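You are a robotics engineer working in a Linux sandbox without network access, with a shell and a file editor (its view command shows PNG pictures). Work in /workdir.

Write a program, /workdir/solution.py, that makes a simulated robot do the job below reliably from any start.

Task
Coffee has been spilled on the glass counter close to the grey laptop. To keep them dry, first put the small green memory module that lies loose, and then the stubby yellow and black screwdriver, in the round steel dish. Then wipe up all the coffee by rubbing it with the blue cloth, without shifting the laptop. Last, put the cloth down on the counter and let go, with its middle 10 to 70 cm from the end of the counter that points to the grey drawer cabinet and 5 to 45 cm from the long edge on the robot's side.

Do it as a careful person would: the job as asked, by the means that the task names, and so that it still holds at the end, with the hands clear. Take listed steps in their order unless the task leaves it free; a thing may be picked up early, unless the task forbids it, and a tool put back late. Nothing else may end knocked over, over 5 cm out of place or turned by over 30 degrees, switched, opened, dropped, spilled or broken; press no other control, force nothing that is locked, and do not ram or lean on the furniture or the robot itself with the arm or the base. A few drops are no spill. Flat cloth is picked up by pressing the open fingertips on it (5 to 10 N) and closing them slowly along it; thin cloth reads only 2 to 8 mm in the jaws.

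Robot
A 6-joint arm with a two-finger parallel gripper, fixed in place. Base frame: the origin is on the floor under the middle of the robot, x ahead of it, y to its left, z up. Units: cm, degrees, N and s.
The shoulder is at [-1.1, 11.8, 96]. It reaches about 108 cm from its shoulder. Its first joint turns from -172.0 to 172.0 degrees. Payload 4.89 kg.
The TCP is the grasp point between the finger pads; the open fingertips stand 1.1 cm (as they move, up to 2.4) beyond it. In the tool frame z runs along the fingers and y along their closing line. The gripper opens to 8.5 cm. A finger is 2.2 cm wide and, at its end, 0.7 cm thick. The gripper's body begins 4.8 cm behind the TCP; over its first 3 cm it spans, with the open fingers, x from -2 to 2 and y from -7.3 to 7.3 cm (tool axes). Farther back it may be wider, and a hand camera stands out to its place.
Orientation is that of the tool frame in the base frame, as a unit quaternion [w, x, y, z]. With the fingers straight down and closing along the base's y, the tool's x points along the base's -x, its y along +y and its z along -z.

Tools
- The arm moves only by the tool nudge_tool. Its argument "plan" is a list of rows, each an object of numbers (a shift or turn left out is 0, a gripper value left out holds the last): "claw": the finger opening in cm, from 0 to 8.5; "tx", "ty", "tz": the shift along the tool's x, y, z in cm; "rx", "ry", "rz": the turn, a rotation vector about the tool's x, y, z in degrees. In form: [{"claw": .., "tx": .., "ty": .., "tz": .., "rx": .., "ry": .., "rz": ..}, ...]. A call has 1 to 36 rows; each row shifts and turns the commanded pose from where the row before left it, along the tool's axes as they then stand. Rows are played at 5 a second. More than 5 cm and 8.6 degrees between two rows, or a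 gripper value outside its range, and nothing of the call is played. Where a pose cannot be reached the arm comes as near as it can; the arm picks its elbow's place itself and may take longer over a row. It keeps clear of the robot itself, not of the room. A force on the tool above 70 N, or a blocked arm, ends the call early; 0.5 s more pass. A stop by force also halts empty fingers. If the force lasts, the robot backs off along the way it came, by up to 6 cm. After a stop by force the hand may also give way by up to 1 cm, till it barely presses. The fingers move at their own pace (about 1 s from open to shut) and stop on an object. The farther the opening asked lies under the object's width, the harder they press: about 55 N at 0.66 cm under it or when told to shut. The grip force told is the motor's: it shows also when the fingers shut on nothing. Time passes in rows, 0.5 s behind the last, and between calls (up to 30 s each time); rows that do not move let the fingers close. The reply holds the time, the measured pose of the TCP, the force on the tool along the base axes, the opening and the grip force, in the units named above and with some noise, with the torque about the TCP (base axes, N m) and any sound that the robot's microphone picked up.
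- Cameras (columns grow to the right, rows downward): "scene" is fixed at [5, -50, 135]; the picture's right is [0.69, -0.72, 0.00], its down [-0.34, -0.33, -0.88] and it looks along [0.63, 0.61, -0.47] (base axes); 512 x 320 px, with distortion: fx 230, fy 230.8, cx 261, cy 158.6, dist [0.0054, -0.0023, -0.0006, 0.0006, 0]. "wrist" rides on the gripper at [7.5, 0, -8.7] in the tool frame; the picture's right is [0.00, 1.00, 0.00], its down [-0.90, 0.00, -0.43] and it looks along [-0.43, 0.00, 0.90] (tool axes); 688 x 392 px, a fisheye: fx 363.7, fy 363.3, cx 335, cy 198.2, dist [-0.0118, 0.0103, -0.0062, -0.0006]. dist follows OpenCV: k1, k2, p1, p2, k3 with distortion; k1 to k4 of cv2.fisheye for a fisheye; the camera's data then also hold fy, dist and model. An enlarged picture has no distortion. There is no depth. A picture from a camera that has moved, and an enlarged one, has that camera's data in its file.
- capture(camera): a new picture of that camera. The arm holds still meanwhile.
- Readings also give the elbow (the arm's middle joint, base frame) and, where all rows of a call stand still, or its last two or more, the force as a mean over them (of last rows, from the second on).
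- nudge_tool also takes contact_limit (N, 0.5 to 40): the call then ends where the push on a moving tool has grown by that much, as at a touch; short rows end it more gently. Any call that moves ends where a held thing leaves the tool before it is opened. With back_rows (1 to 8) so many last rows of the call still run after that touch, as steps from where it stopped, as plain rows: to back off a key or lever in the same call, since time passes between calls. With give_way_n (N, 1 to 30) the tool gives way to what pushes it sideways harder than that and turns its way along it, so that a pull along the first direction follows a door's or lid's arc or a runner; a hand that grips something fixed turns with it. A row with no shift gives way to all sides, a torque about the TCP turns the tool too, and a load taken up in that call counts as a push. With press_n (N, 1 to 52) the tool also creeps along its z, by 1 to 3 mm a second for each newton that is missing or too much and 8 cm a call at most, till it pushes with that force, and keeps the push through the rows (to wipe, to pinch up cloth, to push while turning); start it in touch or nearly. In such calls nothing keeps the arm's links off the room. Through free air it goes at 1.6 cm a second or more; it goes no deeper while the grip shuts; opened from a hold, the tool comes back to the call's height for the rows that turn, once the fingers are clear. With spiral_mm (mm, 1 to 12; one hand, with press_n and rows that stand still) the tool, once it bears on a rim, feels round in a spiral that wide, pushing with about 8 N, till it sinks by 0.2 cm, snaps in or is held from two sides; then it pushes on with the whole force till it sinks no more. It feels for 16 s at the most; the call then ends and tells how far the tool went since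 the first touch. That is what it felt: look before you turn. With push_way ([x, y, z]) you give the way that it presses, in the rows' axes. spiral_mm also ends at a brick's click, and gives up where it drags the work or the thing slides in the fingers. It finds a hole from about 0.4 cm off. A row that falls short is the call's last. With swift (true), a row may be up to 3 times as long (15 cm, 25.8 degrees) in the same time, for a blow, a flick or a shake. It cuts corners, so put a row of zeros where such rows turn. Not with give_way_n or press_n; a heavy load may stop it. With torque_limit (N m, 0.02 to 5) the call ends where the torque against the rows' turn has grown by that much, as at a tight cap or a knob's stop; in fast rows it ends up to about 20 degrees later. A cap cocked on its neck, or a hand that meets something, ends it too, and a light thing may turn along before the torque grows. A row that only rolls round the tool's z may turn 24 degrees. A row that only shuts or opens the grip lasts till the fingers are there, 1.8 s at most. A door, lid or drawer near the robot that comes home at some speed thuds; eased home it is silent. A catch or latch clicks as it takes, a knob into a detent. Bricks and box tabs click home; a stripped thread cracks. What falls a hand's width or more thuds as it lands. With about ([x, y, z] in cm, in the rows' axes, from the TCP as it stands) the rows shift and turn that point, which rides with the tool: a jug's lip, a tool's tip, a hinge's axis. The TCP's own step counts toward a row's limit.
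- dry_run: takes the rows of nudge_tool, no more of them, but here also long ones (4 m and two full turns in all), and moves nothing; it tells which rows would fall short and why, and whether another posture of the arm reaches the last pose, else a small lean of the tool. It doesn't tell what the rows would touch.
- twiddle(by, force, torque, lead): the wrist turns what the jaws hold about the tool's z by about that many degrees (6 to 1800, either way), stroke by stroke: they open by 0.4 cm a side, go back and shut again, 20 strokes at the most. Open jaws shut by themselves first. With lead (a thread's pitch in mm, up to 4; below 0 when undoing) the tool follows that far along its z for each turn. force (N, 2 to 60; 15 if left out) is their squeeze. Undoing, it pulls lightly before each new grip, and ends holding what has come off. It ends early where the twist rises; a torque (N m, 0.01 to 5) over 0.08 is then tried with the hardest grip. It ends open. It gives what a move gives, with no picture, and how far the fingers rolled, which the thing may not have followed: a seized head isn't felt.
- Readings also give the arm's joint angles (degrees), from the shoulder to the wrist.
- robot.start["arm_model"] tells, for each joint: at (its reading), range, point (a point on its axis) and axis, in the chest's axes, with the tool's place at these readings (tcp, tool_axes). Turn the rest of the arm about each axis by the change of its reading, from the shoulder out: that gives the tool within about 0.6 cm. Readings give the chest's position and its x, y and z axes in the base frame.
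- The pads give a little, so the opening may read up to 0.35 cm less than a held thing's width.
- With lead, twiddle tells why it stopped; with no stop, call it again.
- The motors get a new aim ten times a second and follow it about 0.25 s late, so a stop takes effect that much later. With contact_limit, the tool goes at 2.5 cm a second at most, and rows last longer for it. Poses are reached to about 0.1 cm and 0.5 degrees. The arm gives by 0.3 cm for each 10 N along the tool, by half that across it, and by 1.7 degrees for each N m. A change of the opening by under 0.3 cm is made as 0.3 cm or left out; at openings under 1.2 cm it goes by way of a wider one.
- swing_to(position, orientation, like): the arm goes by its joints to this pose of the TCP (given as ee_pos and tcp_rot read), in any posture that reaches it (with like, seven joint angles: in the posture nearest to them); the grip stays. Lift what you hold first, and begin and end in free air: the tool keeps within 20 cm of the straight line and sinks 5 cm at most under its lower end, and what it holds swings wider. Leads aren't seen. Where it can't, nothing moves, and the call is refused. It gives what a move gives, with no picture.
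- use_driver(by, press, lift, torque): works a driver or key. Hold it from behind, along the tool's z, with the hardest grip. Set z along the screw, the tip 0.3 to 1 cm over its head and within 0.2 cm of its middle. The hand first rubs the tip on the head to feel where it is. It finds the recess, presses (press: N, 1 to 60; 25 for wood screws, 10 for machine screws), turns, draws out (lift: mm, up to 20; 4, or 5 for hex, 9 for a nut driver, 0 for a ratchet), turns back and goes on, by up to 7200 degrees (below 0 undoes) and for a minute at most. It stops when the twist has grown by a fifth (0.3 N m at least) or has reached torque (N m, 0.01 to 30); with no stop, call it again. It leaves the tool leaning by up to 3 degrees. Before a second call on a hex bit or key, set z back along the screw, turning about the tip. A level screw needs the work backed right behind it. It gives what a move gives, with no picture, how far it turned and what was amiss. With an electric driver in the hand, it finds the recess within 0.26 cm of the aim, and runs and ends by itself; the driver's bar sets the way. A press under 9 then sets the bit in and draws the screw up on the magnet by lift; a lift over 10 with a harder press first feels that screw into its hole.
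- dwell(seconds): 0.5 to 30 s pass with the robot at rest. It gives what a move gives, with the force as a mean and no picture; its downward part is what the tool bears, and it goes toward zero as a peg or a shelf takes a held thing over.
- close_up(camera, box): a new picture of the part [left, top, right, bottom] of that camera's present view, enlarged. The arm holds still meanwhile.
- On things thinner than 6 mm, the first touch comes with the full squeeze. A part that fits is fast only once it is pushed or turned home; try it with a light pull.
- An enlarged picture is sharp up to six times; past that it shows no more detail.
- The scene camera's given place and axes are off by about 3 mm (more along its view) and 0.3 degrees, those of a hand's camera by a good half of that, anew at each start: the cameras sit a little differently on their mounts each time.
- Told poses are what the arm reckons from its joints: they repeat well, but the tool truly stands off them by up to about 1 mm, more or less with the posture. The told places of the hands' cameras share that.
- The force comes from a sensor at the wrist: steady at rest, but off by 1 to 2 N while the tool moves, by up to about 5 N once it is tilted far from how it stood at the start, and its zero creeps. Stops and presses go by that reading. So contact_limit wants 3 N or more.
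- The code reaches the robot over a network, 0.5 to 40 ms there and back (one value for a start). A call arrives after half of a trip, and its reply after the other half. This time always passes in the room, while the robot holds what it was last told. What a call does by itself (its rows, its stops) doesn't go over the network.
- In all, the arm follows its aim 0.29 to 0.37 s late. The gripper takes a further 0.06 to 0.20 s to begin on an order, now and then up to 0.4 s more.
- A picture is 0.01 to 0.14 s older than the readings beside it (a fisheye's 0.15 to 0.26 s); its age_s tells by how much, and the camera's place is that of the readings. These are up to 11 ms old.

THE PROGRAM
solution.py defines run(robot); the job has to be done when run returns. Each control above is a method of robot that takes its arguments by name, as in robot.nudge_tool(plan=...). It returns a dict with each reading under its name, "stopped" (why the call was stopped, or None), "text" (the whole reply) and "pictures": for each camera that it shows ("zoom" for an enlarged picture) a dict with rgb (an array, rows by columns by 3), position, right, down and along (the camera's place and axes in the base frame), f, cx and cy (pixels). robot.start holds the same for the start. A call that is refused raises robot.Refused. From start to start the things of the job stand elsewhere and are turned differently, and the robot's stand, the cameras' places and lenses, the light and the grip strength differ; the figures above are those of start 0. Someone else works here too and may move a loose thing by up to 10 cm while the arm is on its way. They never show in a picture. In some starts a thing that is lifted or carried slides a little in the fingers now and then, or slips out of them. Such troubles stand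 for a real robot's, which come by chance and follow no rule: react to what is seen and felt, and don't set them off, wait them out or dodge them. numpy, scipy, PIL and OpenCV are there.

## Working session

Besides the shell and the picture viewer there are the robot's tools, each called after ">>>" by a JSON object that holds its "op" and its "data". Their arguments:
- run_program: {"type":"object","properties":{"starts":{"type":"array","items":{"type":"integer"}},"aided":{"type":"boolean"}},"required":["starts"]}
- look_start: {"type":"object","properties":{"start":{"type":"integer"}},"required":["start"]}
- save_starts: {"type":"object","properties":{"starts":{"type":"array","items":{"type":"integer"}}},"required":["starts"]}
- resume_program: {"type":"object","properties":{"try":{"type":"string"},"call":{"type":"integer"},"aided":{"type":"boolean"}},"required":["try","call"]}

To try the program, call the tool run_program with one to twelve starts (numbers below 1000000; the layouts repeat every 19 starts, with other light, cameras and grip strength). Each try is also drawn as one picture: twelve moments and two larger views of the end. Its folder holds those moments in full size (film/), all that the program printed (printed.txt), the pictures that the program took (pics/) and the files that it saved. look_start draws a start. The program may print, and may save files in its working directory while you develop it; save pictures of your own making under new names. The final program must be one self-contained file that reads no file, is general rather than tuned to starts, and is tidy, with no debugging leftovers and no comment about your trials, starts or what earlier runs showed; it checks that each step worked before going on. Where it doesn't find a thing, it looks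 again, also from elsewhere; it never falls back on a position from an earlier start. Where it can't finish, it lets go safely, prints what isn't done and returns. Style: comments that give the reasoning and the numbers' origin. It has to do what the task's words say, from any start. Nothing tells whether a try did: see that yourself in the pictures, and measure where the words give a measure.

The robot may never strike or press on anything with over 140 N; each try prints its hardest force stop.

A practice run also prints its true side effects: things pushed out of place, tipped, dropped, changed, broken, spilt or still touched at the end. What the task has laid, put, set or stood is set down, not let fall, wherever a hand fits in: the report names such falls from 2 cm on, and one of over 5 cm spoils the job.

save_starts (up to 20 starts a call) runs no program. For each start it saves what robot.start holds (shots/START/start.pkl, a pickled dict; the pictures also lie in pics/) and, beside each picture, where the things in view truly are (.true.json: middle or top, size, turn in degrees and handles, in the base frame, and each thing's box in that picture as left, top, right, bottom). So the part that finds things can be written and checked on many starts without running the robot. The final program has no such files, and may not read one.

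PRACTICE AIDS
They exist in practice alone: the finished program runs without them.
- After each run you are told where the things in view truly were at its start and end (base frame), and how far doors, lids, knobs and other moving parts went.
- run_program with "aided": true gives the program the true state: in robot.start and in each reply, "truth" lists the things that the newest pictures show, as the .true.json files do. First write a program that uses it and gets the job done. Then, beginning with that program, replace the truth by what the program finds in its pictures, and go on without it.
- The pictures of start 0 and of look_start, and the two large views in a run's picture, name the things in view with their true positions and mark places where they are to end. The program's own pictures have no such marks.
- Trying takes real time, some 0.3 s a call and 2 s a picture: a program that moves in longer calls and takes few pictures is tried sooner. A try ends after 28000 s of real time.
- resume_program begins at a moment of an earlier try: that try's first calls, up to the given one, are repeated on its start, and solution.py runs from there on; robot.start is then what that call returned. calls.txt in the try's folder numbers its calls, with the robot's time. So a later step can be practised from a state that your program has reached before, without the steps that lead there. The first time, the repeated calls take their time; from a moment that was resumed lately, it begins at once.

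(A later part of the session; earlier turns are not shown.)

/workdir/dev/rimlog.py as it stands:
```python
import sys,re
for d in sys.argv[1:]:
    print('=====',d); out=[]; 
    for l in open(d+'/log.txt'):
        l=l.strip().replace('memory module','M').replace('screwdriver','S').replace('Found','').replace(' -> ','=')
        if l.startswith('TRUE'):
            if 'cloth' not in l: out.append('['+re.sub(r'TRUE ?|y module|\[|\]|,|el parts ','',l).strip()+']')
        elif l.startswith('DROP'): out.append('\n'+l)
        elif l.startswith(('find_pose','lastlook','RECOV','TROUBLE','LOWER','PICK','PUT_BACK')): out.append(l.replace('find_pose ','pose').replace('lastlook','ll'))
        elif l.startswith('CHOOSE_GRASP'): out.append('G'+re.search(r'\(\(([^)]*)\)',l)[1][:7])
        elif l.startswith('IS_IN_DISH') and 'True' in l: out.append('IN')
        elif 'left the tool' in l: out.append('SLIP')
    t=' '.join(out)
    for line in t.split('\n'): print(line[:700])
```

```bash
cd /workdir; wc -l src/*.py; cat dev/build.sh; python3 dev/rimlog.py runs/022_start* | head -200
```

```text
  454 src/p1_see.py
  106 src/p2_arm.py
  578 src/p3_job.py
 1138 total
#!/bin/bash
cd /workdir; cat src/p1_see.py src/p2_arm.py src/p3_job.py > solution.py
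for f in "$@"; do cat dev/$f.py >> solution.py; done
python3 -c "import ast;ast.parse(open('solution.py').read())"
===== runs/022_start1
[emor 82.9 24.2 80.2 6.0 0] [l parts dish 88.7 -23.6 82.1 -157.0 0] [S 54.0 27.9 81.6 -132.0 0] [emor 48.2 -34.0 81.9 -85.0 0] G0,0,3.0 [emor 76.0 26.7 80.2 6.0 0] poseM=(84.11,24.98,6,s0.23) PICK M=None [emor 74.9 27.1 80.2 6.0 0] G0,0,3.0 poseM=(75.02,27.31,6,s0.92) PICK M=Hold(M,0,0) 
DROP r9.3 rel13 [emor 87.6 -13.7 80.2 -79.0 0] poseM=(87.85,-13.32,-87,s0.78,rise-0.19,p-24,r-7) G0,0,3.0 poseM=(87.79,-13.69,-76,s0.70,rise-0.19,p-24,r-7) PICK M=Hold(M,0,0) LOWER=-0.83 PUT_BACK=None RECOVERED 44s [emor 74.7 27.2 80.2 5.0 0] G0,0,3.0 poseM=(74.82,27.47,5,s0.91) PICK M=Hold(M,0,0) 
DROP r5.5 rel46 [emor 87.7 -19.2 83.1 -43.0 25] poseM=(87.96,-19.02,-43,s0.91,rise2.74,p25,r12) G0,2,3.0 poseM=(87.98,-19.14,-43,s0.89,rise2.74,p25,r12) PICK M=Hold(M,0,2) LOWER=-0.37 PUT_BACK=None RECOVERED 47s [emor 75.0 27.4 80.2 2.0 0] G0,0,3.0 poseM=(75.16,27.60,1,s0.92) PICK M=Hold(M,0,0) 
DROP r8.4 rel46 SLIP [emor 77.4 24.4 80.2 2.0 0] G0,0,3.0 poseM=(77.57,24.59,2,s0.91) PICK M=Hold(M,0,0) [emor 87.4 -25.7 85.0 -16.0 0] LOWER=1.39 [emor 87.7 -25.9 81.6 -16.0 0] poseM=(87.97,-25.66,-15,s0.88,rise1.25,p3,r15) IN RECOVERED 46s poseM=(88.00,-25.72,-16,s0.88,rise1.09,p4,r-12) IN G0,0,3.4 poseS=(55.50,29.76,-131,s0.87) PICK S=Hold(S,0,0) 
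DROP r6.9 rel87 SLIP [S 53.7 28.2 81.6 -132.0 22] G0,0,3.4 poseS=(55.21,30.00,-129,s0.89) PICK S=Hold(S,0,0) LOWER=-0.02 PUT_BACK=None RECOVERED 28s [S 53.9 28.0 81.6 -133.0 22] G0,0,3.4 poseS=(55.39,29.82,-128,s0.89) PICK S=Hold(S,0,0) 
DROP r6.9 rel0 SLIP [S 59.5 5.6 81.6 -134.0 0] G0,0,3.4 poseS=(61.13,7.30,-134,s0.90) PICK S=Hold(S,0,0) LOWER=0.03 PUT_BACK=None RECOVERED 31s [S 54.0 27.9 81.6 -130.0 0] G0,0,3.4 poseS=(55.44,29.76,-130,s0.88) PICK S=Hold(S,0,0) 
DROP r5.6 rel-68 [S 83.8 -21.2 84.3 101.0 66] poseS=(84.41,-23.25,105,s0.88,rise1.76,p-12,r0) G0,0,3.4 poseS=(84.32,-23.45,106,s0.90,rise1.76,p-12,r0) PICK S=None poseS=(84.36,-23.25,107,s0.88,rise1.72,p-12,r0) G0,0,3.4 poseS=(84.23,-23.50,105,s0.89,rise1.72,p-12,r0) PICK S=None poseS=(84.30,-23.23,105,s0.88,rise1.94,p-12,r0) G0,0,3.4 poseS=(84.17,-23.40,104,s0.88,rise1.94,p-12,r0) PICK S=None [emor 88.5 -25.4 81.6 -10.0 0] [l parts dish 89.3 -22.7 82.1 -153.0 0] [S 84.2 -21.1 84.2 96.0 68] poseS=(84.59,-23.08,103,s0.87,rise1.82,p-13,r0) G0,0,3.4 poseS=(84.48,-23.22,101,s0.89,rise1.82,p-13,r0) PICK S=None [emor 89.1 -25.5 81.6 -13.0 0] [l parts dish 89.7 -22.7 82.1 -154.0 0] [S 84.7 -20.9 84
===== runs/022_start16
[emor 86.1 39.6 80.2 147.0 0] [l parts dish 80.4 -7.3 82.1 -180.0 0] [S 63.8 17.9 81.6 110.0 0] [emor 48.2 -34.0 81.9 -85.0 0] G0,0,3.0 poseM=(86.10,39.79,146,s0.89) PICK M=Hold(M,0,0) 
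DROP r7.7 rel54 [emor 78.5 1.8 81.5 -175.0 90] poseM=(79.07,-0.29,-180,s0.32,rise4.78,p-54,r13) poseM=(42.61,-17.42,-84,s0.31,rise0.39,p1,r-17) poseM=(69.14,74.07,77,s0.38,rise1.31,p27,r-11) TROUBLE the M was not found G0,0,3.4 poseS=(64.55,15.90,109,s0.89) PICK S=Hold(S,0,0) 
DROP r5.9 rel88 SLIP [S 63.7 17.6 81.6 113.0 0] G0,0,3.4 poseS=(64.52,15.63,111,s0.89) PICK S=Hold(S,0,0) LOWER=-0.02 PUT_BACK=None RECOVERED 30s [S 63.8 17.9 81.6 110.0 0] G0,0,3.4 poseS=(64.63,15.90,109,s0.89) PICK S=Hold(S,0,0) 
DROP r7.2 rel-54 [S 71.0 -13.2 81.0 123.0 154] poseS=(72.20,-14.96,121,s0.93,rise-0.05,p13,r0) G0,0,3.4 poseS=(72.19,-14.72,124,s0.86) PICK S=Hold(S,0,0) LOWER=-0.27 PUT_BACK=None RECOVERED 39s [S 63.7 17.6 80.9 118.0 166] G0,0,3.4 poseS=(64.71,15.85,118,s0.89) PICK S=Hold(S,0,0) 
DROP r5.9 rel-10 [S 70.7 -4.9 83.2 -179.0 122] poseS=(72.02,-4.73,177,s0.94,rise3.33,p42,r0) G0,0,3.4 poseS=(72.10,-4.73,178,s0.95,rise3.33,p42,r0) PICK S=Hold(S,0,0) LOWER=0.07 PUT_BACK=None [S 62.7 18.7 80.9 109.0 166] G0,0,3.4 poseS=(63.47,16.76,110,s0.88) PICK S=Hold(S,0,0) [S 80.6 -7.2 85.8 176.0 166] LOWER=1.40 [S 80.5 -7.2 82.3 175.0 166] poseS=(82.79,-7.16,176,s0.90,rise1.23,p14,r0) IN RECOVERED 81s poseS=(82.85,-7.14,-180,s0.90,rise0.88,p8,r0) IN
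===== runs/022_start18
[emor 61.6 12.3 80.2 -99.0 0] [l parts dish 86.8 -4.4 82.1 179.0 0] [S 47.1 14.6 81.6 -143.0 0] G0,0,3.0 poseM=(61.69,12.30,-99,s0.87) PICK M=Hold(M,0,0) 
DROP r7.8 rel10 [emor 77.0 -1.0 80.2 166.0 0] poseM=(76.98,-1.19,166,s0.88,rise0.12,p-3,r7) G0,0,3.0 poseM=(76.99,-1.15,167,s0.90) PICK M=Hold(M,0,0) LOWER=-0.03 PUT_BACK=None RECOVERED 40s [emor 61.6 12.2 80.2 -99.0 0] G0,0,3.0 poseM=(61.70,12.33,-98,s0.88) PICK M=Hold(M,0,0) 
DROP r6.1 rel38 [emor 82.2 -4.8 83.3 -149.0 28] poseM=(82.05,-4.86,-149,s0.88,rise3.35,p-29,r-11) G0,-2,3. poseM=(82.21,-4.90,-148,s0.85,rise3.35,p-29,r-11) PICK M=Hold(M,0,-2) LOWER=0.11 PUT_BACK=None RECOVERED 46s [emor 61.8 12.2 80.2 -99.0 0] G0,0,3.0 poseM=(61.89,12.33,-99,s0.88) PICK M=Hold(M,0,0) 
DROP r6.0 rel92 [emor 85.9 -0.9 81.6 -164.0 0] poseM=(85.87,-1.09,-164,s0.92,rise1.54,p-3,r-8) IN RECOVERED 11s poseM=(85.73,-1.08,-163,s0.90,rise1.49,p-2,r3) IN G0,0,3.4 poseS=(48.89,15.82,-143,s0.89) PICK S=Hold(S,0,0) 
DROP r9.1 rel-55 [S 68.9 -2.0 81.6 74.0 0] G0,0,3.4 poseS=(68.39,-4.14,74,s0.92) PICK S=Hold(S,0,0) LOWER=0.00 PUT_BACK=None RECOVERED 33s [S 50.5 17.2 81.6 38.0 0] G0,0,3.4 poseS=(48.86,15.76,38,s0.91) PICK S=Hold(S,0,0) 
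DROP r8.0 rel103 [S 85.1 5.9 81.4 23.0 78] poseS=(83.09,4.77,17,s0.92,rise-0.24,p6,r0) G0,4.50, poseS=(83.14,4.80,15,s0.93) PICK S=Hold(S,0,4.5) LOWER=-0.02 PUT_BACK=None RECOVERED 38s [S 50.3 17.4 81.4 43.0 78] G0,0,3.4 poseS=(48.94,15.85,36,s0.89) PICK S=Hold(S,0,0) 
DROP r7.6 rel121 [S 76.0 10.6 81.4 35.0 78] G0,0,3.4 poseS=(74.38,9.25,28,s0.90) PICK S=Hold(S,0,0) [S 87.0 -5.7 86.4 5.0 78] LOWER=1.39 [S 86.9 -5.7 82.8 5.0 78] poseS=(84.64,-6.16,-2,s0.88,rise1.25,p8,r0) IN RECOVERED 41s poseS=(84.58,-6.17,-1,s0.88,rise1.35,p8,r0) IN
===== runs/022_start2
[emor 54.8 29.8 80.2 124.0 0] [l parts dish 80.9 -25.0 82.1 176.0 0] [S 66.2 27.8 81.6 -70.0 0] [emor 43.2 -34.0 81.9 -85.0 0] G0,0,3.0 poseM=(54.89,29.96,124,s0.90) PICK M=None [emor 49.6 31.0 80.2 126.0 0] G0,0,3.0 poseM=(49.67,31.16,126,s0.89) PICK M=Hold(M,0,0) 
DROP r8.5 rel-44 [emor 70.9 -20.4 80.3 69.0 178] poseM=(71.25,-20.38,68,s0.92,rise-0.00,p2,r0) G90,0,6. poseM=(71.28,-20.40,69,s0.96) PICK M=Hold(M,90,0) LOWER=-0.01 PUT_BACK=None RECOVERED 42s [emor 49.5 31.4 80.2 36.0 180] G0,0,3.0 poseM=(49.49,31.46,-143,s0.91) PICK M=Hold(M,0,0) 
DROP r8.1 rel103 G0,0,3.0 poseM=(80.80,-10.71,-180,s0.94) PICK M=Hold(M,0,0) LOWER=-0.03 PUT_BACK=None RECOVERED 35s [emor 49.5 31.1 80.2 -54.0 180] G0,0,3.0 poseM=(49.58,31.24,126,s0.93) PICK M=Hold(M,0,0) 
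DROP r8.2 rel27 [emor 73.2 -23.4 83.4 15.0 114] poseM=(73.36,-23.26,-165,s0.82,rise2.97,p60,r29) G0,2,3.0 poseM=(73.40,-23.27,-164,s0.87,rise2.97,p60,r29) PICK M=None [emor 73.0 -23.6 83.2 -1.0 118] poseM=(75.92,-20.32,-134,s0.42,rise4.24,p-13,r50) poseM=(64.34,74.59,82,s0.37,rise1.52,p23,r-50) poseM=(85.24,-46.60,155,s0.38,rise-0.40,p-60,r-13) TROUBLE the M was not found G0,0,3.4 poseS=(65.55,29.81,-70,s0.92) PICK S=Hold(S,0,0) 
DROP r5.8 rel22 [S 78.8 -19.3 85.5 140.0 47] poseS=(80.09,-20.17,139,s0.87,rise2.15,p-43,r0) G0,0,3.4 poseS=(80.03,-20.11,139,s0.82,rise2.15,p-43,r0) PICK S=None poseS=(80.17,-20.07,140,s0.87,rise1.99,p-45,r0) G0,0,3.4 poseS=(80.13,-20.08,140,s0.82,rise1.99,p-45,r0) PICK S=None poseS=(80.14,-20.06,140,s0.88,rise2.09,p-44,r0) G0,0,3.4 poseS=(80.13,-20.05,140,s0.81,rise2.09,p-44,r0) PICK S=None poseS=(80.12,-20.05,140,s0.88,rise1.97,p-46,r0) G0,0,3.4 poseS=(80.14,-20.12,138,s0.81,rise1.97,p-46,r0) PICK S=None poseS=(80.18,-20.07,140,s0.88,rise1.90,p-44,r0) G0,0,3.4 poseS=(80.11,-20.10,139,s0.82,rise1.90,p-44,r0) PICK S=None poseS=(80.11,-20.05,139,s0.87,rise1.99,p-46,r0) G0,0,3.4 poseS=(80.13,
===== runs/022_start5
[emor 65.3 30.1 80.2 43.0 0] [l parts dish 87.3 -12.1 82.1 -37.0 0] [S 52.9 32.5 81.6 -104.0 0] [emor 48.2 -29.0 81.9 -85.0 0] G0,0,3.0 poseM=(65.04,30.12,42,s0.90) PICK M=Hold(M,0,0) 
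DROP r8.6 rel74 SLIP [emor 63.5 19.7 80.2 51.0 0] G0,0,3.0 poseM=(63.36,19.87,50,s0.91) PICK M=Hold(M,0,0) LOWER=-0.02 PUT_BACK=None RECOVERED 32s [emor 65.1 30.2 80.2 43.0 0] G0,0,3.0 poseM=(64.96,30.32,42,s0.91) PICK M=Hold(M,0,0) 
DROP r7.6 rel-4 [emor 80.1 -3.5 80.2 -11.0 0] poseM=(80.08,-3.31,-12,s0.92,rise0.08,p2,r-12) G0,0,3.0 poseM=(80.13,-3.26,-12,s0.93) PICK M=Hold(M,0,0) SLIP PUT_BACK=None RECOVERED 34s [emor 64.3 9.0 80.2 33.0 180] G0,0,3.0 [emor 70.6 3.8 80.2 37.0 180] poseM=(64.12,7.63,-136,s0.16) PICK M=None [emor 72.1 2.6 80.2 36.0 180] G0,0,3.0 poseM=(71.91,2.70,-143,s0.95) PICK M=Hold(M,0,0) 
DROP r9.9 rel21 [emor 77.2 -5.8 80.2 -7.0 0] poseM=(77.12,-5.59,-8,s0.93,rise0.15,p2,r-2) G0,0,3.0 poseM=(77.19,-5.56,-7,s0.94) PICK M=Hold(M,0,0) [emor 86.9 -14.7 85.1 -8.0 0] LOWER=1.39 [emor 86.7 -14.6 81.6 -8.0 0] poseM=(86.67,-14.13,172,s0.85,rise1.54,p-5,r2) IN RECOVERED 48s poseM=(86.66,-14.36,-8,s0.90,rise1.56,p1,r5) IN G0,0,3.4 poseS=(53.28,34.60,-104,s0.90) PICK S=Hold(S,0,0) 
DROP r5.7 rel-81 [S 82.0 -12.8 84.4 135.0 29] poseS=(83.51,-14.17,136,s0.86,rise1.83,p-13,r0) G0,0,3.4 poseS=(83.62,-14.17,138,s0.88,rise1.83,p-13,r0) PICK S=None poseS=(83.56,-14.15,137,s0.87,rise1.85,p-10,r0) G0,0,3.4 poseS=(83.63,-14.24,136,s0.88,rise1.85,p-10,r0) PICK S=None poseS=(83.53,-14.17,138,s0.86,rise1.85,p-11,r0) G0,0,3.4 poseS=(83.53,-14.30,133,s0.88,rise1.85,p-11,r0) PICK S=None poseS=(83.54,-14.20,136,s0.87,rise1.74,p-10,r0) G0,0,3.4 poseS=(83.68,-14.28,137,s0.89,rise1.74,p-10,r0) PICK S=None poseS=(83.50,-14.18,136,s0.86,rise1.90,p-11,r0) G0,0,3.4 poseS=(83.62,-14.21,136,s0.88,rise1.90,p-11,r0) PICK S=None poseS=(83.59,-14.16,138,s0.86,rise1.87,p-9,r0) G0,0,3.4 poseS=(83.60,
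===== runs/022_start9
[emor 66.0 11.5 80.2 -169.0 0] [l parts dish 80.5 -21.7 82.1 -79.0 0] [S 52.3 12.2 81.6 24.0 0] G0,0,3.0 poseM=(65.90,11.24,-169,s0.92) PICK M=None [emor 69.7 14.9 80.2 -168.0 0] G0,0,3.0 poseM=(69.64,14.67,-168,s0.92) PICK M=Hold(M,0,0) 
DROP r6.5 rel-30 [emor 77.2 -18.2 83.3 122.0 29] poseM=(77.10,-18.34,122,s0.90,rise3.06,p-30,r11) G0,-2,3. poseM=(77.09,-18.25,123,s0.87,rise3.06,p-30,r11) PICK M=Hold(M,0,-2) LOWER=-0.28 PUT_BACK=None RECOVERED 48s [emor 70.6 14.8 80.2 -168.0 0] G0,0,3.0 poseM=(70.45,14.60,-168,s0.92) PICK M=Hold(M,0,0) 
DROP r7.5 rel13 [emor 73.6 -24.3 84.4 -147.0 0] poseM=(73.44,-24.44,-148,s0.91,rise4.07,p-2,r0) G0,2,3.0 poseM=(73.64,-24.45,-147,s0.93,rise4.07,p-2,r0) PICK M=Hold(M,0,2) LOWER=0.84 PUT_BACK=None RECOVERED 40s [emor 69.7 14.7 80.2 -170.0 0] [l parts dish 81.1 -20.6 82.1 -111.0 0] G0,0,3.0 poseM=(69.61,14.47,-169,s0.92) PICK M=Hold(M,0,0) 
DROP r6.2 rel24 [emor 71.9 -24.3 82.3 -150.0 40] poseM=(71.82,-24.47,-150,s0.93,rise1.95,p42,r-4) G0,0,3.0 poseM=(71.96,-24.56,-151,s0.93,rise1.95,p42,r-4) PICK M=Hold(M,0,0) LOWER=-0.34 PUT_BACK=None [emor 70.4 14.8 80.2 -168.0 0] G0,0,3.0 poseM=(70.31,14.56,-168,s0.93) PICK M=Hold(M,0,0) [emor 80.4 -23.4 84.9 165.0 0] LOWER=1.37 [emor 80.5 -23.5 81.6 165.0 0] poseM=(80.30,-23.68,166,s0.88,rise1.41,p-2,r16) IN RECOVERED 86s poseM=(80.41,-23.65,166,s0.89,rise1.09,p-1,r-7) IN G0,0,3.4 poseS=(50.26,11.00,24,s0.89) PICK S=Hold(S,0,0) 
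DROP r8.3 rel30 [S 77.4 -13.4 81.6 24.0 0] poseS=(75.20,-14.46,25,s0.93,rise-0.30,p7,r0) G0,4.50, poseS=(75.29,-14.55,24,s0.89) PICK S=None [emor 80.2 -23.4 81.6 163.0 0] poseS=(75.15,-14.40,25,s0.93,rise-0.26,p6,r0) G0,4.50, poseS=(75.31,-14.60,22,s0.89) PICK S=None [l parts dish 80.8 -20.4 82.1 -113.0 0] poseS=(75.05,-14.27,28,s0.93,rise-0.21,p7,r0) G0,4.50, poseS=(75.24,-14.50,24,s0.89) PICK S=None [emor 80.2 -23.1 81.6 165.0 0] [S 77.2 -13.1 81.6 27.0 0] poseS=(75.14,-14.33,28,s0.93,rise-0.33,p6,r0) G0,4.50, poseS=(75.23,-14.47,26,s0.89) PICK S=None poseS=(75.03,-14.22,28,s0.93,rise-0.22,p6,r0) G0,4.50, poseS=(75.20,-14.43,24,s0.89) PICK S=None [emor 80.2 -22.8 81.6 165.0 0] [l parts dis
```

```bash
cd /workdir; cat src/p3_job.py
```

```text
# ------------------------------------------------------------------------------------- the job
AREA = ((30.0, -65.0), (110.0, 100.0))      # all that the hand camera sees ahead of the robot
GOOD_MATCH = 0.68       # the things score 0.75 to 0.95, look-alikes under 0.6
GOOD_DISH = 0.48        # the dish scores 0.6 to 0.8, chance edges up to 0.4
SEARCH = 12.0           # round a thing's last place: someone may have moved it by 10 cm
LOOK_HEIGHT = 17.0      # of the TCP over the glass: the camera then sees 13 cm to all sides
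CARRY_GAP = DISH_HEIGHT + 0.7      # things travel low, so that a slip does them no harm
CLOTH_LIFT = 18.5       # half the cloth's diagonal (15.6 cm) and the fingertips
CLOTH_GOAL = ((10.0, 5.0), (70.0, 45.0))      # the task's limits from the end and from the edge
PRESS = 7.0             # N, in the middle of what is advised for pinching up cloth
TRIES = 6

Hold = namedtuple("Hold", "kind grip points")      # points: the held thing's underside, tool frame


def underside(kind, found, z):
    """Points round a thing's outline, at the height of its underside; first its own origin."""
    points = [(0.0, 0.0, 0.0)]
    for u, half in kind.outline:
        points += [(u, side * half, max(kind.middle - half, 0.0)) for side in (-1, 1)]
    return base_frame(kind, found, z, points)


def distance_from(kind, found, points):
    """Distance of points from the rectangle round a lying thing."""
    along, halves = zip(*kind.outline)
    middle = found.xy + (along[0] + along[-1]) / 2 * heading(found.yaw)
    return box_distance(points, middle, found.yaw, (along[-1] - along[0], 2 * max(halves)))


class Job:
    def __init__(self, robot):
        self.arm = Arm(robot)
        self.z = None            # height of the glass
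        self.surveys = 0
        self.things = {}         # where the module and the screwdriver were last seen
        self.homes = {}          # where they were first picked up, and with what hand angles
        self.hold = None         # one of those two, while it is in the fingers
        self.dish = self.laptop = self.corner = None
        self.cloth = self.coffee = None      # the cells that they cover
        self.cloth_place = None

    # ----------------------------------------------------------------------------- looking
    def picture(self):
        """A hand camera picture in which a held thing, from underside to top, is masked."""
        if self.hold is None:
            return self.arm.picture()
        points = self.hold.points
        return self.arm.picture(np.vstack([points, points - [0, 0, 2 * self.hold.kind.middle]]))

    def survey(self):
        """Five overlapping pictures of the counter; every other survey takes them from
        different places. The TCP stays 27 cm over the shoulder and within 68 cm of the axis."""
        arm = self.arm
        shift = self.surveys % 2
        self.surveys += 1
        ys = np.array([48, 29, 10, -9, -28]) - 10 * shift
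        height = arm.axis[2] + 27 - 5 * shift
        self.rise(LOOK_HEIGHT)
        pictures = []
        for y in ys if arm.pose.position[1] > ys.mean() else ys[::-1]:
            x = arm.axis[0] + min(54 + 6 * shift, np.sqrt(68.0 ** 2 - y ** 2))
            arm.move(pose_at((x, y), height, (0, -10, 0)))
            pictures.append(self.picture())
        return pictures

    def get_bearings(self):
        """Find the counter and all that the job needs on it."""
        self.arm.set_claw(8.5)
        pictures = []
        for _ in range(2):
            pictures += self.survey()
            z = self.z = find_level(pictures, *AREA)
            self.corner = find_corner(pictures, z, *AREA)
            self.cloth = find_cloth(pictures, z, *AREA)
            self.dish = find_dish(pictures, z, *AREA)
            self.laptop = find_laptop(pictures, z, *AREA)
            if self.corner is None or self.cloth is None or self.laptop.score < 0.3:
                continue
            grid = Grid(*AREA, 0.3)
            self.coffee = find_coffee(pictures, z, grid, self.on_counter(grid.xy) > 1)
            if self.coffee is not None:
                break
        else:
            raise Trouble("the counter with the laptop, the cloth and the coffee was not found")
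        self.things = {kind: find_thing(kind, pictures, z, *AREA) for kind in (MODULE, SCREWDRIVER)}
        # Where the cloth lay is known to be free; it goes back there, well inside the limits.
        u, v = np.clip(own_frame(self.cloth.mean(0), self.corner.xy, self.corner.yaw),
                       np.add(CLOTH_GOAL[0], 12), np.subtract(CLOTH_GOAL[1], 12))
        self.cloth_place = self.corner.xy + u * heading(self.corner.yaw) + v * heading(self.corner.yaw + 90)

    def on_counter(self, points):
        """How far points lie inside the counter's end and its long edge on the robot's side."""
        return np.minimum(*own_frame(points, self.corner.xy, self.corner.yaw))

    def clearance(self, points):
        """Distance of points from the dish and the laptop."""
        return np.minimum(np.linalg.norm(points - self.dish.xy, axis=-1) - DISH_RIM,
                          box_distance(points, self.laptop.xy, self.laptop.yaw, LAPTOP_SIZE))

    def rise(self, height):
        """Go up until the TCP is this high over the glass, drawing in where reach runs out."""
        pose = self.arm.pose
        if self.z is not None and pose.position[2] < self.z + height - 1:
            self.arm.move(self.within_reach(pose.position[:2], height, pose.angles))

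    def within_reach(self, xy, height, angles):
        """The pose, drawn in as far as need be. With the fingers down the arm reaches 86 cm from
        its axis at looking height, 0.3 cm less per cm higher and 0.4 less per degree leant in."""
        direction, distance = self.arm.outward(xy)
        reach = 85 - 0.3 * (height - LOOK_HEIGHT) + 0.4 * min(angles[1], 0)
        return pose_at(xy - max(distance - reach, 0) * heading(direction), self.z + height, angles)

    def views(self, xy, height, lean, offsets):
        """Pictures of a place from above, with the TCP shifted by each (outward, sideways)."""
        direction, _ = self.arm.outward(xy)
        self.rise(LOOK_HEIGHT)
        pictures = []
        for outward, sideways in offsets:
            spot = xy + outward * heading(direction) + sideways * heading(direction + 90)
            self.arm.move(self.within_reach(spot, height, (direction, lean, 0)))
            pictures.append(self.picture())
        return pictures

    def look_at(self, xy, sideways=(0,)):
        self.arm.set_claw(8.5)      # wide open, the fingers hide least
        return self.views(xy, LOOK_HEIGHT, 0, [(-2, offset) for offset in sideways])

    def locate_dish(self):
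        """Look where the dish was last; failing that, search the whole counter."""
        for attempt in range(3):
            last = find_dish(self.survey(), self.z, *AREA) if attempt else self.dish
            found = find_dish(self.look_at(last.xy), self.z, last.xy - SEARCH, last.xy + SEARCH)
            if found.score > GOOD_DISH:
                self.dish = found
                return
        raise Trouble("the dish was not found")

    def locate(self, kind):
        """Look where the thing was last; failing that, search the whole counter. Returns the
        pictures that show it. After a slip it may lean on the dish or lie on the laptop: where
        that may be so, two more views tell its height and tilt."""
        for attempt in range(3):
            last = find_thing(kind, self.survey(), self.z, *AREA) if attempt else self.things[kind]
            pictures = self.look_at(last.xy)
            found = find_thing(kind, pictures, self.z, last.xy - SEARCH - 3, last.xy + SEARCH + 3)
            unseen = found.score < GOOD_MATCH
            if unseen or self.room(kind, found.xy) < 5:
                xy, span, count = (last.xy, 7, 20000) if unseen else (found.xy, 2.5, 4000)
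                pictures += self.look_at(xy, (-6, 6))
                found = find_pose(kind, pictures, self.z, Found(xy, 0, 0, rise=2.2), (span, span, 2.6, 180, 60, 50), count)
                if found.rise < 0.7 and abs(found.pitch) < 15:      # twice the error of the fit
                    found = Found(found.xy, found.yaw, found.score)
            if found.score > GOOD_MATCH:
                self.things[kind] = found
                return pictures
        raise Trouble(f"the {kind.name} was not found")

    def is_in_dish(self, kind):
        """Find the thing anew, and tell whether all of it lies within the rim, low in the dish."""
        pictures = self.locate(kind)
        found = self.things[kind]
        if np.linalg.norm(found.xy - self.dish.xy) > DISH_RIM + SEARCH:
            return False
        dish = find_dish(pictures, self.z, found.xy - SEARCH, found.xy + SEARCH)
        if dish.score < GOOD_DISH:
            return False
        self.dish = dish
        radii = np.linalg.norm(underside(kind, found, self.z)[:, :2] - dish.xy, axis=1)
        return radii.max() < DISH_RIM and found.rise < DISH_FLOOR_HEIGHT + 1.2

    # ------------------------------------------------------------ module and screwdriver
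    def room(self, kind, points):
        """Distance of points from all that stands in the way of gripping this thing."""
        other = SCREWDRIVER if kind is MODULE else MODULE
        return np.minimum(self.clearance(points), distance_from(other, self.things[other], points))

    def grasp_pose(self, kind, grip, angles):
        """The open fingers astride the thing, their lowest corner level with its underside."""
        middle = base_frame(kind, self.things[kind], self.z, (*grip.shift * heading(grip.turn), kind.middle))
        turn = rotation(angles)
        above = -turn.apply(fingertips(grip.opening))[:, 2].min() - kind.middle
        fingers = turn.apply([0, 0, 1])
        return Pose(middle + fingers * above / fingers[2], np.array(angles, float))

    def choose_grasp(self, kind):
        """The most upright grasp that is in reach and has room for the fingers. Tipping the
        fingers outward adds about 0.4 cm of reach for each degree."""
        found = self.things[kind]
        outward, _ = self.arm.outward(found.xy)
        options = []
        for grip, tilt in product(kind.grips, range(0, 33, 4)):
            off = wrap(2 * (found.yaw + grip.turn - outward)) / 2      # the camera stays inboard
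            lean, roll = tilt * heading(-off)
            pose = self.grasp_pose(kind, grip, (outward + off, lean, np.clip(roll, -kind.max_roll, kind.max_roll)))
            tips = np.vstack([fingertips(grip.opening), fingertips(grip.opening, max(DISH_HEIGHT - found.rise, 0))])
            tips = (rotation(pose.angles).apply(tips) + pose.position)[:, :2]
            room = self.room(kind, tips).min()
            if found.rise:      # it may lean on the rim from inside, or lie on top of the laptop
                room = max(room, DISH_RIM - np.linalg.norm(tips - self.dish.xy, axis=1).max(), -1.0)
            options.append((tilt + grip.turn / 5 + 8 * abs(grip.shift) + 50 * max(0.8 - room, 0), grip, pose))
        for _, grip, pose in sorted(options, key=lambda option: option[0]):
            if self.arm.reaches(backed(pose, 6), pose):
                return grip, pose
        raise Trouble(f"the {kind.name} is out of reach")

    def pick(self, kind):
        """Grip the thing where it was just seen. Returns the hold, or None if that failed."""
        arm = self.arm
        grip, pose = self.choose_grasp(kind)
        arm.move(backed(pose, 10), backed(pose, 6), claw=grip.opening)
        # A last look, lined up as for the grip, trims the aim and shows if it has been moved.
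        before = self.things[kind]
        found = find_pose(kind, [self.picture()], self.z, before, (1.5, 1.5, 0, 12, 0, 0), 600)
        if found.score < GOOD_MATCH:
            return None
        self.things[kind] = found
        pose = self.grasp_pose(kind, grip, pose.angles + [found.yaw - before.yaw, 0, 0])
        arm.move(backed(pose, 5))

        # The fingertips come forward as they close, so the hand stands back by that much.
        stand_back = tip_length(grip.width) - tip_length(grip.opening) + 0.03
        touched = arm.feel(backed(pose, stand_back + kind.tip_gap))
        height = arm.pose.position[2] - pose.position[2]
        if height < kind.tip_limit:
            if touched:
                arm.move(backed(arm.pose, stand_back))
            arm.set_claw(grip.width - 0.5)      # 30 to 40 N
            if arm.grips(grip.width, 0.45):
                if touched and kind is MODULE and not found.rise:
                    self.z += height      # a touch tells the glass's height better than pictures
                self.homes.setdefault(kind, (found.xy, pose.angles))
                points = underside(kind, found, self.z) - arm.pose.position
                return Hold(kind, grip, orientation(arm.now).inv().apply(points))
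            arm.set_claw(grip.opening)
        arm.move(backed(arm.pose, 6), step=1.5)
        return None

    def held_points(self):
        return orientation(self.arm.now).apply(self.hold.points) + self.arm.pose.position

    def still_held(self):
        return self.arm.grips(self.hold.grip.width, 0.6)

    def carrying_pose(self, xy, angles):
        """The pose that has the held thing over xy, just above the height of the rim."""
        points = rotation(angles).apply(self.hold.points)
        return pose_at(xy - points[0, :2], self.z + CARRY_GAP - points[:, 2].min(), angles)

    def choose_place(self):
        """Where in the dish the thing and the opening fingers keep clear of the wall. The module
        goes to one side, so that the screwdriver can lie next to it instead of on it."""
        hold = self.hold
        outward, _ = self.arm.outward(self.dish.xy)
        _, lean, roll = self.arm.pose.angles
        spots = Grid.around(self.dish.xy, 4.0, 0.25).xy.reshape(-1, 2)
        options = []
        for off in range(-75, 76, 15):
            turn = rotation((outward + off, lean, roll))
            origin = turn.apply(hold.points[0])[:2]
            body = spots[:, None] + turn.apply(hold.points)[:, :2] - origin
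            tips = spots[:, None] + turn.apply(fingertips(hold.grip.width + 1.0))[:, :2] - origin
            room = DISH_FLOOR - np.linalg.norm(np.hstack([body, tips]) - self.dish.xy, axis=-1).max(1)
            if hold.kind is MODULE:
                aside = np.abs((spots - self.dish.xy) @ heading(outward + off + 90 + hold.grip.turn))
                merit = 4 * np.minimum(room, 0.7) + aside
            else:
                apart = distance_from(MODULE, self.things[MODULE], body).min(1)
                merit = 4 * np.minimum(room, 0.7) + 2 * np.minimum(apart, 0.8) + 0.3 * room
            options.append((merit.max() - abs(off) / 60, spots[np.argmax(merit)], off))
        _, xy, off = max(options, key=lambda option: option[0])
        for tilt in range(0, 28, 3):
            angles = np.array([outward + off, lean, roll]) + [0, *tilt * heading(-off)]
< truncated lines 276-291 >
...)
            risk = (3 * np.maximum(8 - wet, 0) ** 2 + np.maximum(5 - laptop, 0) ** 2
                    + np.maximum(10 - self.on_counter(points), 0) ** 2)
            cost = cost + np.linalg.norm(corners - anchor, axis=1) * (1 + 0.1 * risk.mean(0))
        return corners[np.argmin(cost)]

    def carry(self, xy, angles):
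        """Lift the held thing over the height of the rim and take it to xy. True if still held."""
        arm = self.arm
        missing = self.z + CARRY_GAP - self.held_points()[:, 2].min()
        if missing > 0.3:
            arm.move(backed(arm.pose, missing), step=1.0)
        if self.still_held():
            here, start = self.held_points()[0, :2], arm.pose.angles
            corner = self.route(here, xy) if np.linalg.norm(xy - here) > 12 else (here + xy) / 2
            legs = np.linalg.norm([corner - here, xy - corner], axis=1) + 1e-6
            arm.move(self.carrying_pose(corner, start + legs[0] / legs.sum() * (angles - start)),
                     self.carrying_pose(xy, angles), step=2.0)
        return self.still_held()

    def lower(self):
        """Feel the held thing down. Returns how high over the glass it met something."""
        self.arm.feel(shifted(self.arm.pose, [0, 0, self.z - 0.7 - self.held_points()[:, 2].min()]))
        return self.held_points()[:, 2].min() - self.z

    def release(self):
        """Open the fingers a little, as the dish is narrow, and draw them back."""
        arm, kind = self.arm, self.hold.kind
        self.things[kind] = self.things[kind]._replace(xy=self.held_points()[0, :2])
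        arm.set_claw(self.hold.grip.width + 1.0)
        self.hold = None
        arm.move(backed(arm.pose, 7), step=1.5)

    def put_back(self):
        """Set the held thing down where it first lay, which is known to be flat and free."""
        if self.carry(*self.homes[self.hold.kind]):
            self.lower()
        self.release()

    def place(self):
        """Take the held thing to the dish and set it down on the floor of it."""
        arm = self.arm
        for _ in range(4):
            if not self.carry(*self.choose_place()):
                return self.release()
            # The dish may have been moved since it was seen, and the module with it. Load and
            # fingers hide half of its outline, so a weaker fit will do where it is expected.
            found = find_dish([self.picture()], self.z, self.dish.xy - SEARCH, self.dish.xy + SEARCH)
            moved = found.xy - self.dish.xy
            as_expected = np.linalg.norm(moved) < 1.2
            if found.score < (0.75 if as_expected else 1.0) * GOOD_DISH:
                break
            self.dish = found
            if self.hold.kind is SCREWDRIVER:
                self.things[MODULE] = self.things[MODULE]._replace(xy=self.things[MODULE].xy + moved)
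            if not as_expected:
                continue
            arm.move(shifted(arm.pose, [*moved, 0]))
            if not self.still_held():
                return self.release()
            over_floor = self.lower() - DISH_FLOOR_HEIGHT      # 0.4 cm where it rests on the module
            if abs(over_floor) < 0.7 or not self.still_held():
                return self.release()
            if over_floor > 0:      # it met the wall: its long end may point the other way
                points = self.hold.points
                self.hold = self.hold._replace(points=points[0] + (points - points[0]) * [-1, -1, 1])
        self.put_back()      # a wider search is made with empty hands
        self.locate_dish()

    def put_in_dish(self, kind):
        for _ in range(2 * TRIES):
            if self.is_in_dish(kind):
                return
            self.hold = self.pick(kind)
            if self.hold and self.things[kind].rise:
                self.put_back()      # it is held askew, and would drop into the dish at one end
            elif self.hold:
                self.place()
            self.rise(LOOK_HEIGHT)
        if not self.is_in_dish(kind):
            raise Trouble(f"the {kind.name} did not stay in the fingers or in the dish")

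    # ------------------------------------------------------------------------- the cloth
    def locate_cloth(self):
        """The cloth's middle. From 28 cm up it is in view even if it was moved by 10 cm."""
        last = self.cloth.mean(0)
        self.arm.set_claw(8.5)
        cells = find_cloth(self.views(last, 28, -10, ((0, -7), (0, 7))), self.z, last - 30, last + 30)
        if cells is None:
            cells = find_cloth(self.survey(), self.z, *AREA)
        if cells is None:
            raise Trouble("the cloth was not found")
        self.cloth = cells
        return cells.mean(0)

    def holds_cloth(self):
        """A fold of cloth reads 0.2 to 0.8 cm, several folds more; empty jaws read 0."""
        return self.arm.grips(1.1, 1.0)

    def pinch_pose(self):
        """Open fingertips on the cloth, as near to its middle as the dish and laptop allow."""
        middle = self.locate_cloth()
        cost = np.linalg.norm(self.cloth - middle, axis=1) + 5 * np.maximum(7 - self.clearance(self.cloth), 0)
        xy = self.cloth[np.argmin(cost)]
        # The jaws close across a long heap; on a square cloth any way will do.
        variances, axes = np.linalg.eigh(np.cov(self.cloth.T))
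        outward, _ = self.arm.outward(xy)
        off = wrap(2 * (bearing(axes[:, 1]) - outward)) / 2 if variances[1] > 2 * variances[0] else 0.0
        return pose_at(xy, self.z + tip_length(8.5), (outward + off, 0, 0))

    def gather(self):
        """Close the fingers slowly along the glass, pressing on it. True if they hold cloth."""
        arm = self.arm
        for _ in range(TRIES):      # a fold that gives way in the jaws ends a call early
            # Below 1.2 cm the jaws cannot take small steps, so the last one goes all the way.
            openings = [*np.arange(arm.now["gripper_width"], 1.3, -0.35), 0.0, 0.0]
            # The hand rises as the fingertips come forward.
            rows = [{"claw": float(new), "tz": tip_length(old) - tip_length(new)}
                    for old, new in zip(openings, openings[1:])]
            if arm.play([STILL] * 5 + rows + [STILL] * 5, press_n=PRESS):
                break
        if arm.now["grasp_force"] < 25:      # the jaws stopped on a fold that has since flattened
            arm.set_claw(arm.now["gripper_width"] + 0.3)
            arm.set_claw(0.0)
        return self.holds_cloth()

    def pinch(self):
        """Pinch the cloth up. True if it then hangs from the fingers."""
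        arm = self.arm
        pose = self.pinch_pose()
        arm.move(backed(pose, 15), backed(pose, 5), step=3.0)
        if not arm.feel(backed(pose, -0.8)) or arm.pose.position[2] > pose.position[2] + 1.5:
            return False
        # With the fingertips on the counter nobody moves the cloth: is it still under them?
        grid = Grid.around(pose.position[:2], 20, 0.4)
        colours, seen = grid.view(self.picture(), self.z + 0.3)
        expected = seen & (cKDTree(self.cloth).query(grid.xy)[0] < grid.step)
        if (is_blue(colours) & expected).sum() < 0.6 * expected.sum() or not self.gather():
            return False
        arm.move(pose_at(pose.position, self.z + CLOTH_LIFT, pose.angles), step=1.5)
        return self.holds_cloth()

    def take_cloth(self):
        for _ in range(TRIES):
            if self.pinch():
                return
            self.release_cloth()
        raise Trouble("the cloth could not be pinched up")

    def bring_down(self, xy, yaw):
        """Carry the hanging cloth to xy and lower it until the fingertips bear on the glass.
        True if it is still held."""
        arm = self.arm
        pose = pose_at(xy, self.z + tip_length(0.0), (yaw, 0, 0))
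        self.rise(CLOTH_LIFT)
        if self.holds_cloth() and arm.move(pose_at(xy, self.z + CLOTH_LIFT, pose.angles), step=2.5):
            arm.play([STILL] * 4)      # it stops swinging
            if arm.move(backed(pose, 2.2), step=1.2):
                arm.feel(backed(pose, -0.8))
        return self.holds_cloth()

    def release_cloth(self):
        arm = self.arm
        self.cloth = arm.pose.position[None, :2]
        arm.move(backed(arm.pose, 0.6))
        arm.set_claw(max(arm.now["gripper_width"], 5.0))
        self.rise(LOOK_HEIGHT)

    def lay_down(self):
        """Set the held cloth down at its place, let go, and see that it lies within the limits."""
        for _ in range(TRIES):
            set_down = self.bring_down(self.cloth_place, self.arm.outward(self.cloth_place)[0])
            self.release_cloth()
            middle = own_frame(self.locate_cloth(), self.corner.xy, self.corner.yaw)
            # 4 cm to spare, for the doubt in the corner's place and in the middle of a heap.
            if set_down and np.min([np.subtract(middle, CLOTH_GOAL[0]), np.subtract(CLOTH_GOAL[1], middle)]) > 4:
                return
            self.take_cloth()
        raise Trouble("the cloth did not come to lie at its place")

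    # ------------------------------------------------------------------------ the coffee
    def inspect(self):
        """All cells round the spill that show coffee, or None. The four views lie 8 to 10 cm
        apart, so that what is under the glass shifts by 3 cm or more between them."""
        middle = self.coffee.mean(0)
        pictures = self.views(middle, 20, -10, ((-5, -5), (-5, 5), (3, 5), (3, -5)))
        dish = find_dish(pictures, self.z, self.dish.xy - SEARCH, self.dish.xy + SEARCH)
        if dish.score > GOOD_DISH:
            self.dish = dish
        # The cloth smears coffee no farther than 8 cm; the filters need a border beyond that.
        grid = Grid.around(middle, np.abs(self.coffee - middle).max() + 12, 0.1)
        allowed = (self.clearance(grid.xy) > 1) & (cKDTree(self.coffee).query(grid.xy)[0] < 8)
        parts = [finder(pictures, self.z, grid, allowed) for finder in (find_coffee, find_traces)]
        parts = [cells for cells in parts if cells is not None]
        return np.vstack(parts) if parts else None

    def strokes(self, cells, yaw):
        """A zigzag over the wet cells and 2 cm round them, in lines 1.8 cm apart, which is
        less than a fingertip is wide. It stays 3 cm off the dish and the laptop."""
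        hull = cv2.convexHull(cells.astype(np.float32))
        middle = cells.mean(0)
        span = np.linalg.norm(cells - middle, axis=1).max() + 2
        points = []
        for line, v in enumerate(np.arange(-span, span, 1.8)):
            row = middle + v * heading(yaw + 90) + np.arange(-span, span, 0.5)[:, None] * heading(yaw)
            depth = np.array([cv2.pointPolygonTest(hull, tuple(map(float, point)), True) for point in row])
            row = row[(depth > -2) & (self.clearance(row) > 3)]
            points += list(row[::-1] if line % 2 else row)
        if not points:
            raise Trouble("there is no room for the fingers where the coffee is")
        return np.array(points)

    def rub(self, points):
        """Press the cloth on the glass and draw it through the points from their nearer end,
        1 cm a row. True if that went to its end with the cloth in the fingers."""
        arm = self.arm
        first, last = np.linalg.norm(points[[0, -1]] - arm.pose.position[:2], axis=1)
        path = np.vstack([arm.pose.position[:2], points if first < last else points[::-1]])
        travelled = np.concatenate([[0], np.cumsum(np.linalg.norm(np.diff(path, axis=0), axis=1))])
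        marks = np.linspace(0, travelled[-1], int(travelled[-1]) + 2)
        path = np.stack([np.interp(marks, travelled, coordinate) for coordinate in path.T], -1)
        steps = orientation(arm.now).inv().apply(np.pad(np.diff(path, axis=0), ((0, 0), (0, 1))))
        rows = [{"tx": float(x), "ty": float(y)} for x, y, _ in steps]
        return arm.play([STILL] * 3 + rows, press_n=PRESS) and self.holds_cloth()

    def wipe(self, cells):
        """Take the cloth and rub the wet cells three times over, each time another way: the
        first pass takes up the puddle, the others the film that it leaves."""
        # The cloth spreads up to 10 cm as it lands, and must not come down in the dish.
        middle = cells.mean(0)
        spots = Grid.around(middle, 12, 0.5).xy.reshape(-1, 2)
        landing = spots[np.argmin(np.linalg.norm(spots - middle, axis=1)
                                  + 3 * np.maximum(10 - self.clearance(spots), 0))]
        # The hand is slimmest across its closing line: that side faces the dish.
        outward, _ = self.arm.outward(middle)
        yaw = outward + wrap(2 * (bearing(self.dish.xy - middle) - outward)) / 2
        paths = [self.strokes(cells, yaw + turn) for turn in (0, 90, 45)] + [landing[None]]
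        for _ in range(TRIES):      # after a slip it goes on with the pass that was cut short
            self.take_cloth()
            if self.bring_down(landing, yaw):
                while paths and self.rub(paths[0]):
                    paths.pop(0)
                if not paths:
                    return
            self.release_cloth()
        raise Trouble("the cloth did not stay in the fingers")

    def wipe_up(self):
        """Wipe, lay the cloth down, which frees the camera, and look; again while coffee shows."""
        wet = self.inspect()
        for _ in range(3):
            self.wipe(self.coffee if wet is None else np.vstack([self.coffee, wet]))
            self.lay_down()
            wet = self.inspect()
            if wet is None:
                return
        raise Trouble("some coffee still shows after three wipes")

    # --------------------------------------------------------------------------- the end
    def check_dish(self):
        for kind in (MODULE, SCREWDRIVER):
            self.put_in_dish(kind)

    def let_go(self):
        """Set down whatever is in the fingers, and draw the hand clear."""
        if self.hold:
            self.put_back()
        elif self.holds_cloth():
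            self.bring_down(self.cloth_place, self.arm.outward(self.cloth_place)[0])
            self.release_cloth()
        self.rise(LOOK_HEIGHT)


def run(robot):
    job = Job(robot)
    steps = [("find the things", job.get_bearings),
             ("put the memory module in the dish", partial(job.put_in_dish, MODULE)),
             ("put the screwdriver in the dish", partial(job.put_in_dish, SCREWDRIVER)),
             ("wipe up the coffee and put the cloth down", job.wipe_up),
             ("see that both things are still in the dish", job.check_dish)]
    for index, (_, step) in enumerate(steps):
        try:
            step()
        except (Trouble, robot.Refused) as trouble:
            print(f"Stopped: {trouble}. Not done: {'; '.join(name for name, _ in steps[index:])}.")
            job.let_go()
            return
    print("Done: both things are in the dish, no coffee shows, and the cloth lies at its place.")
```

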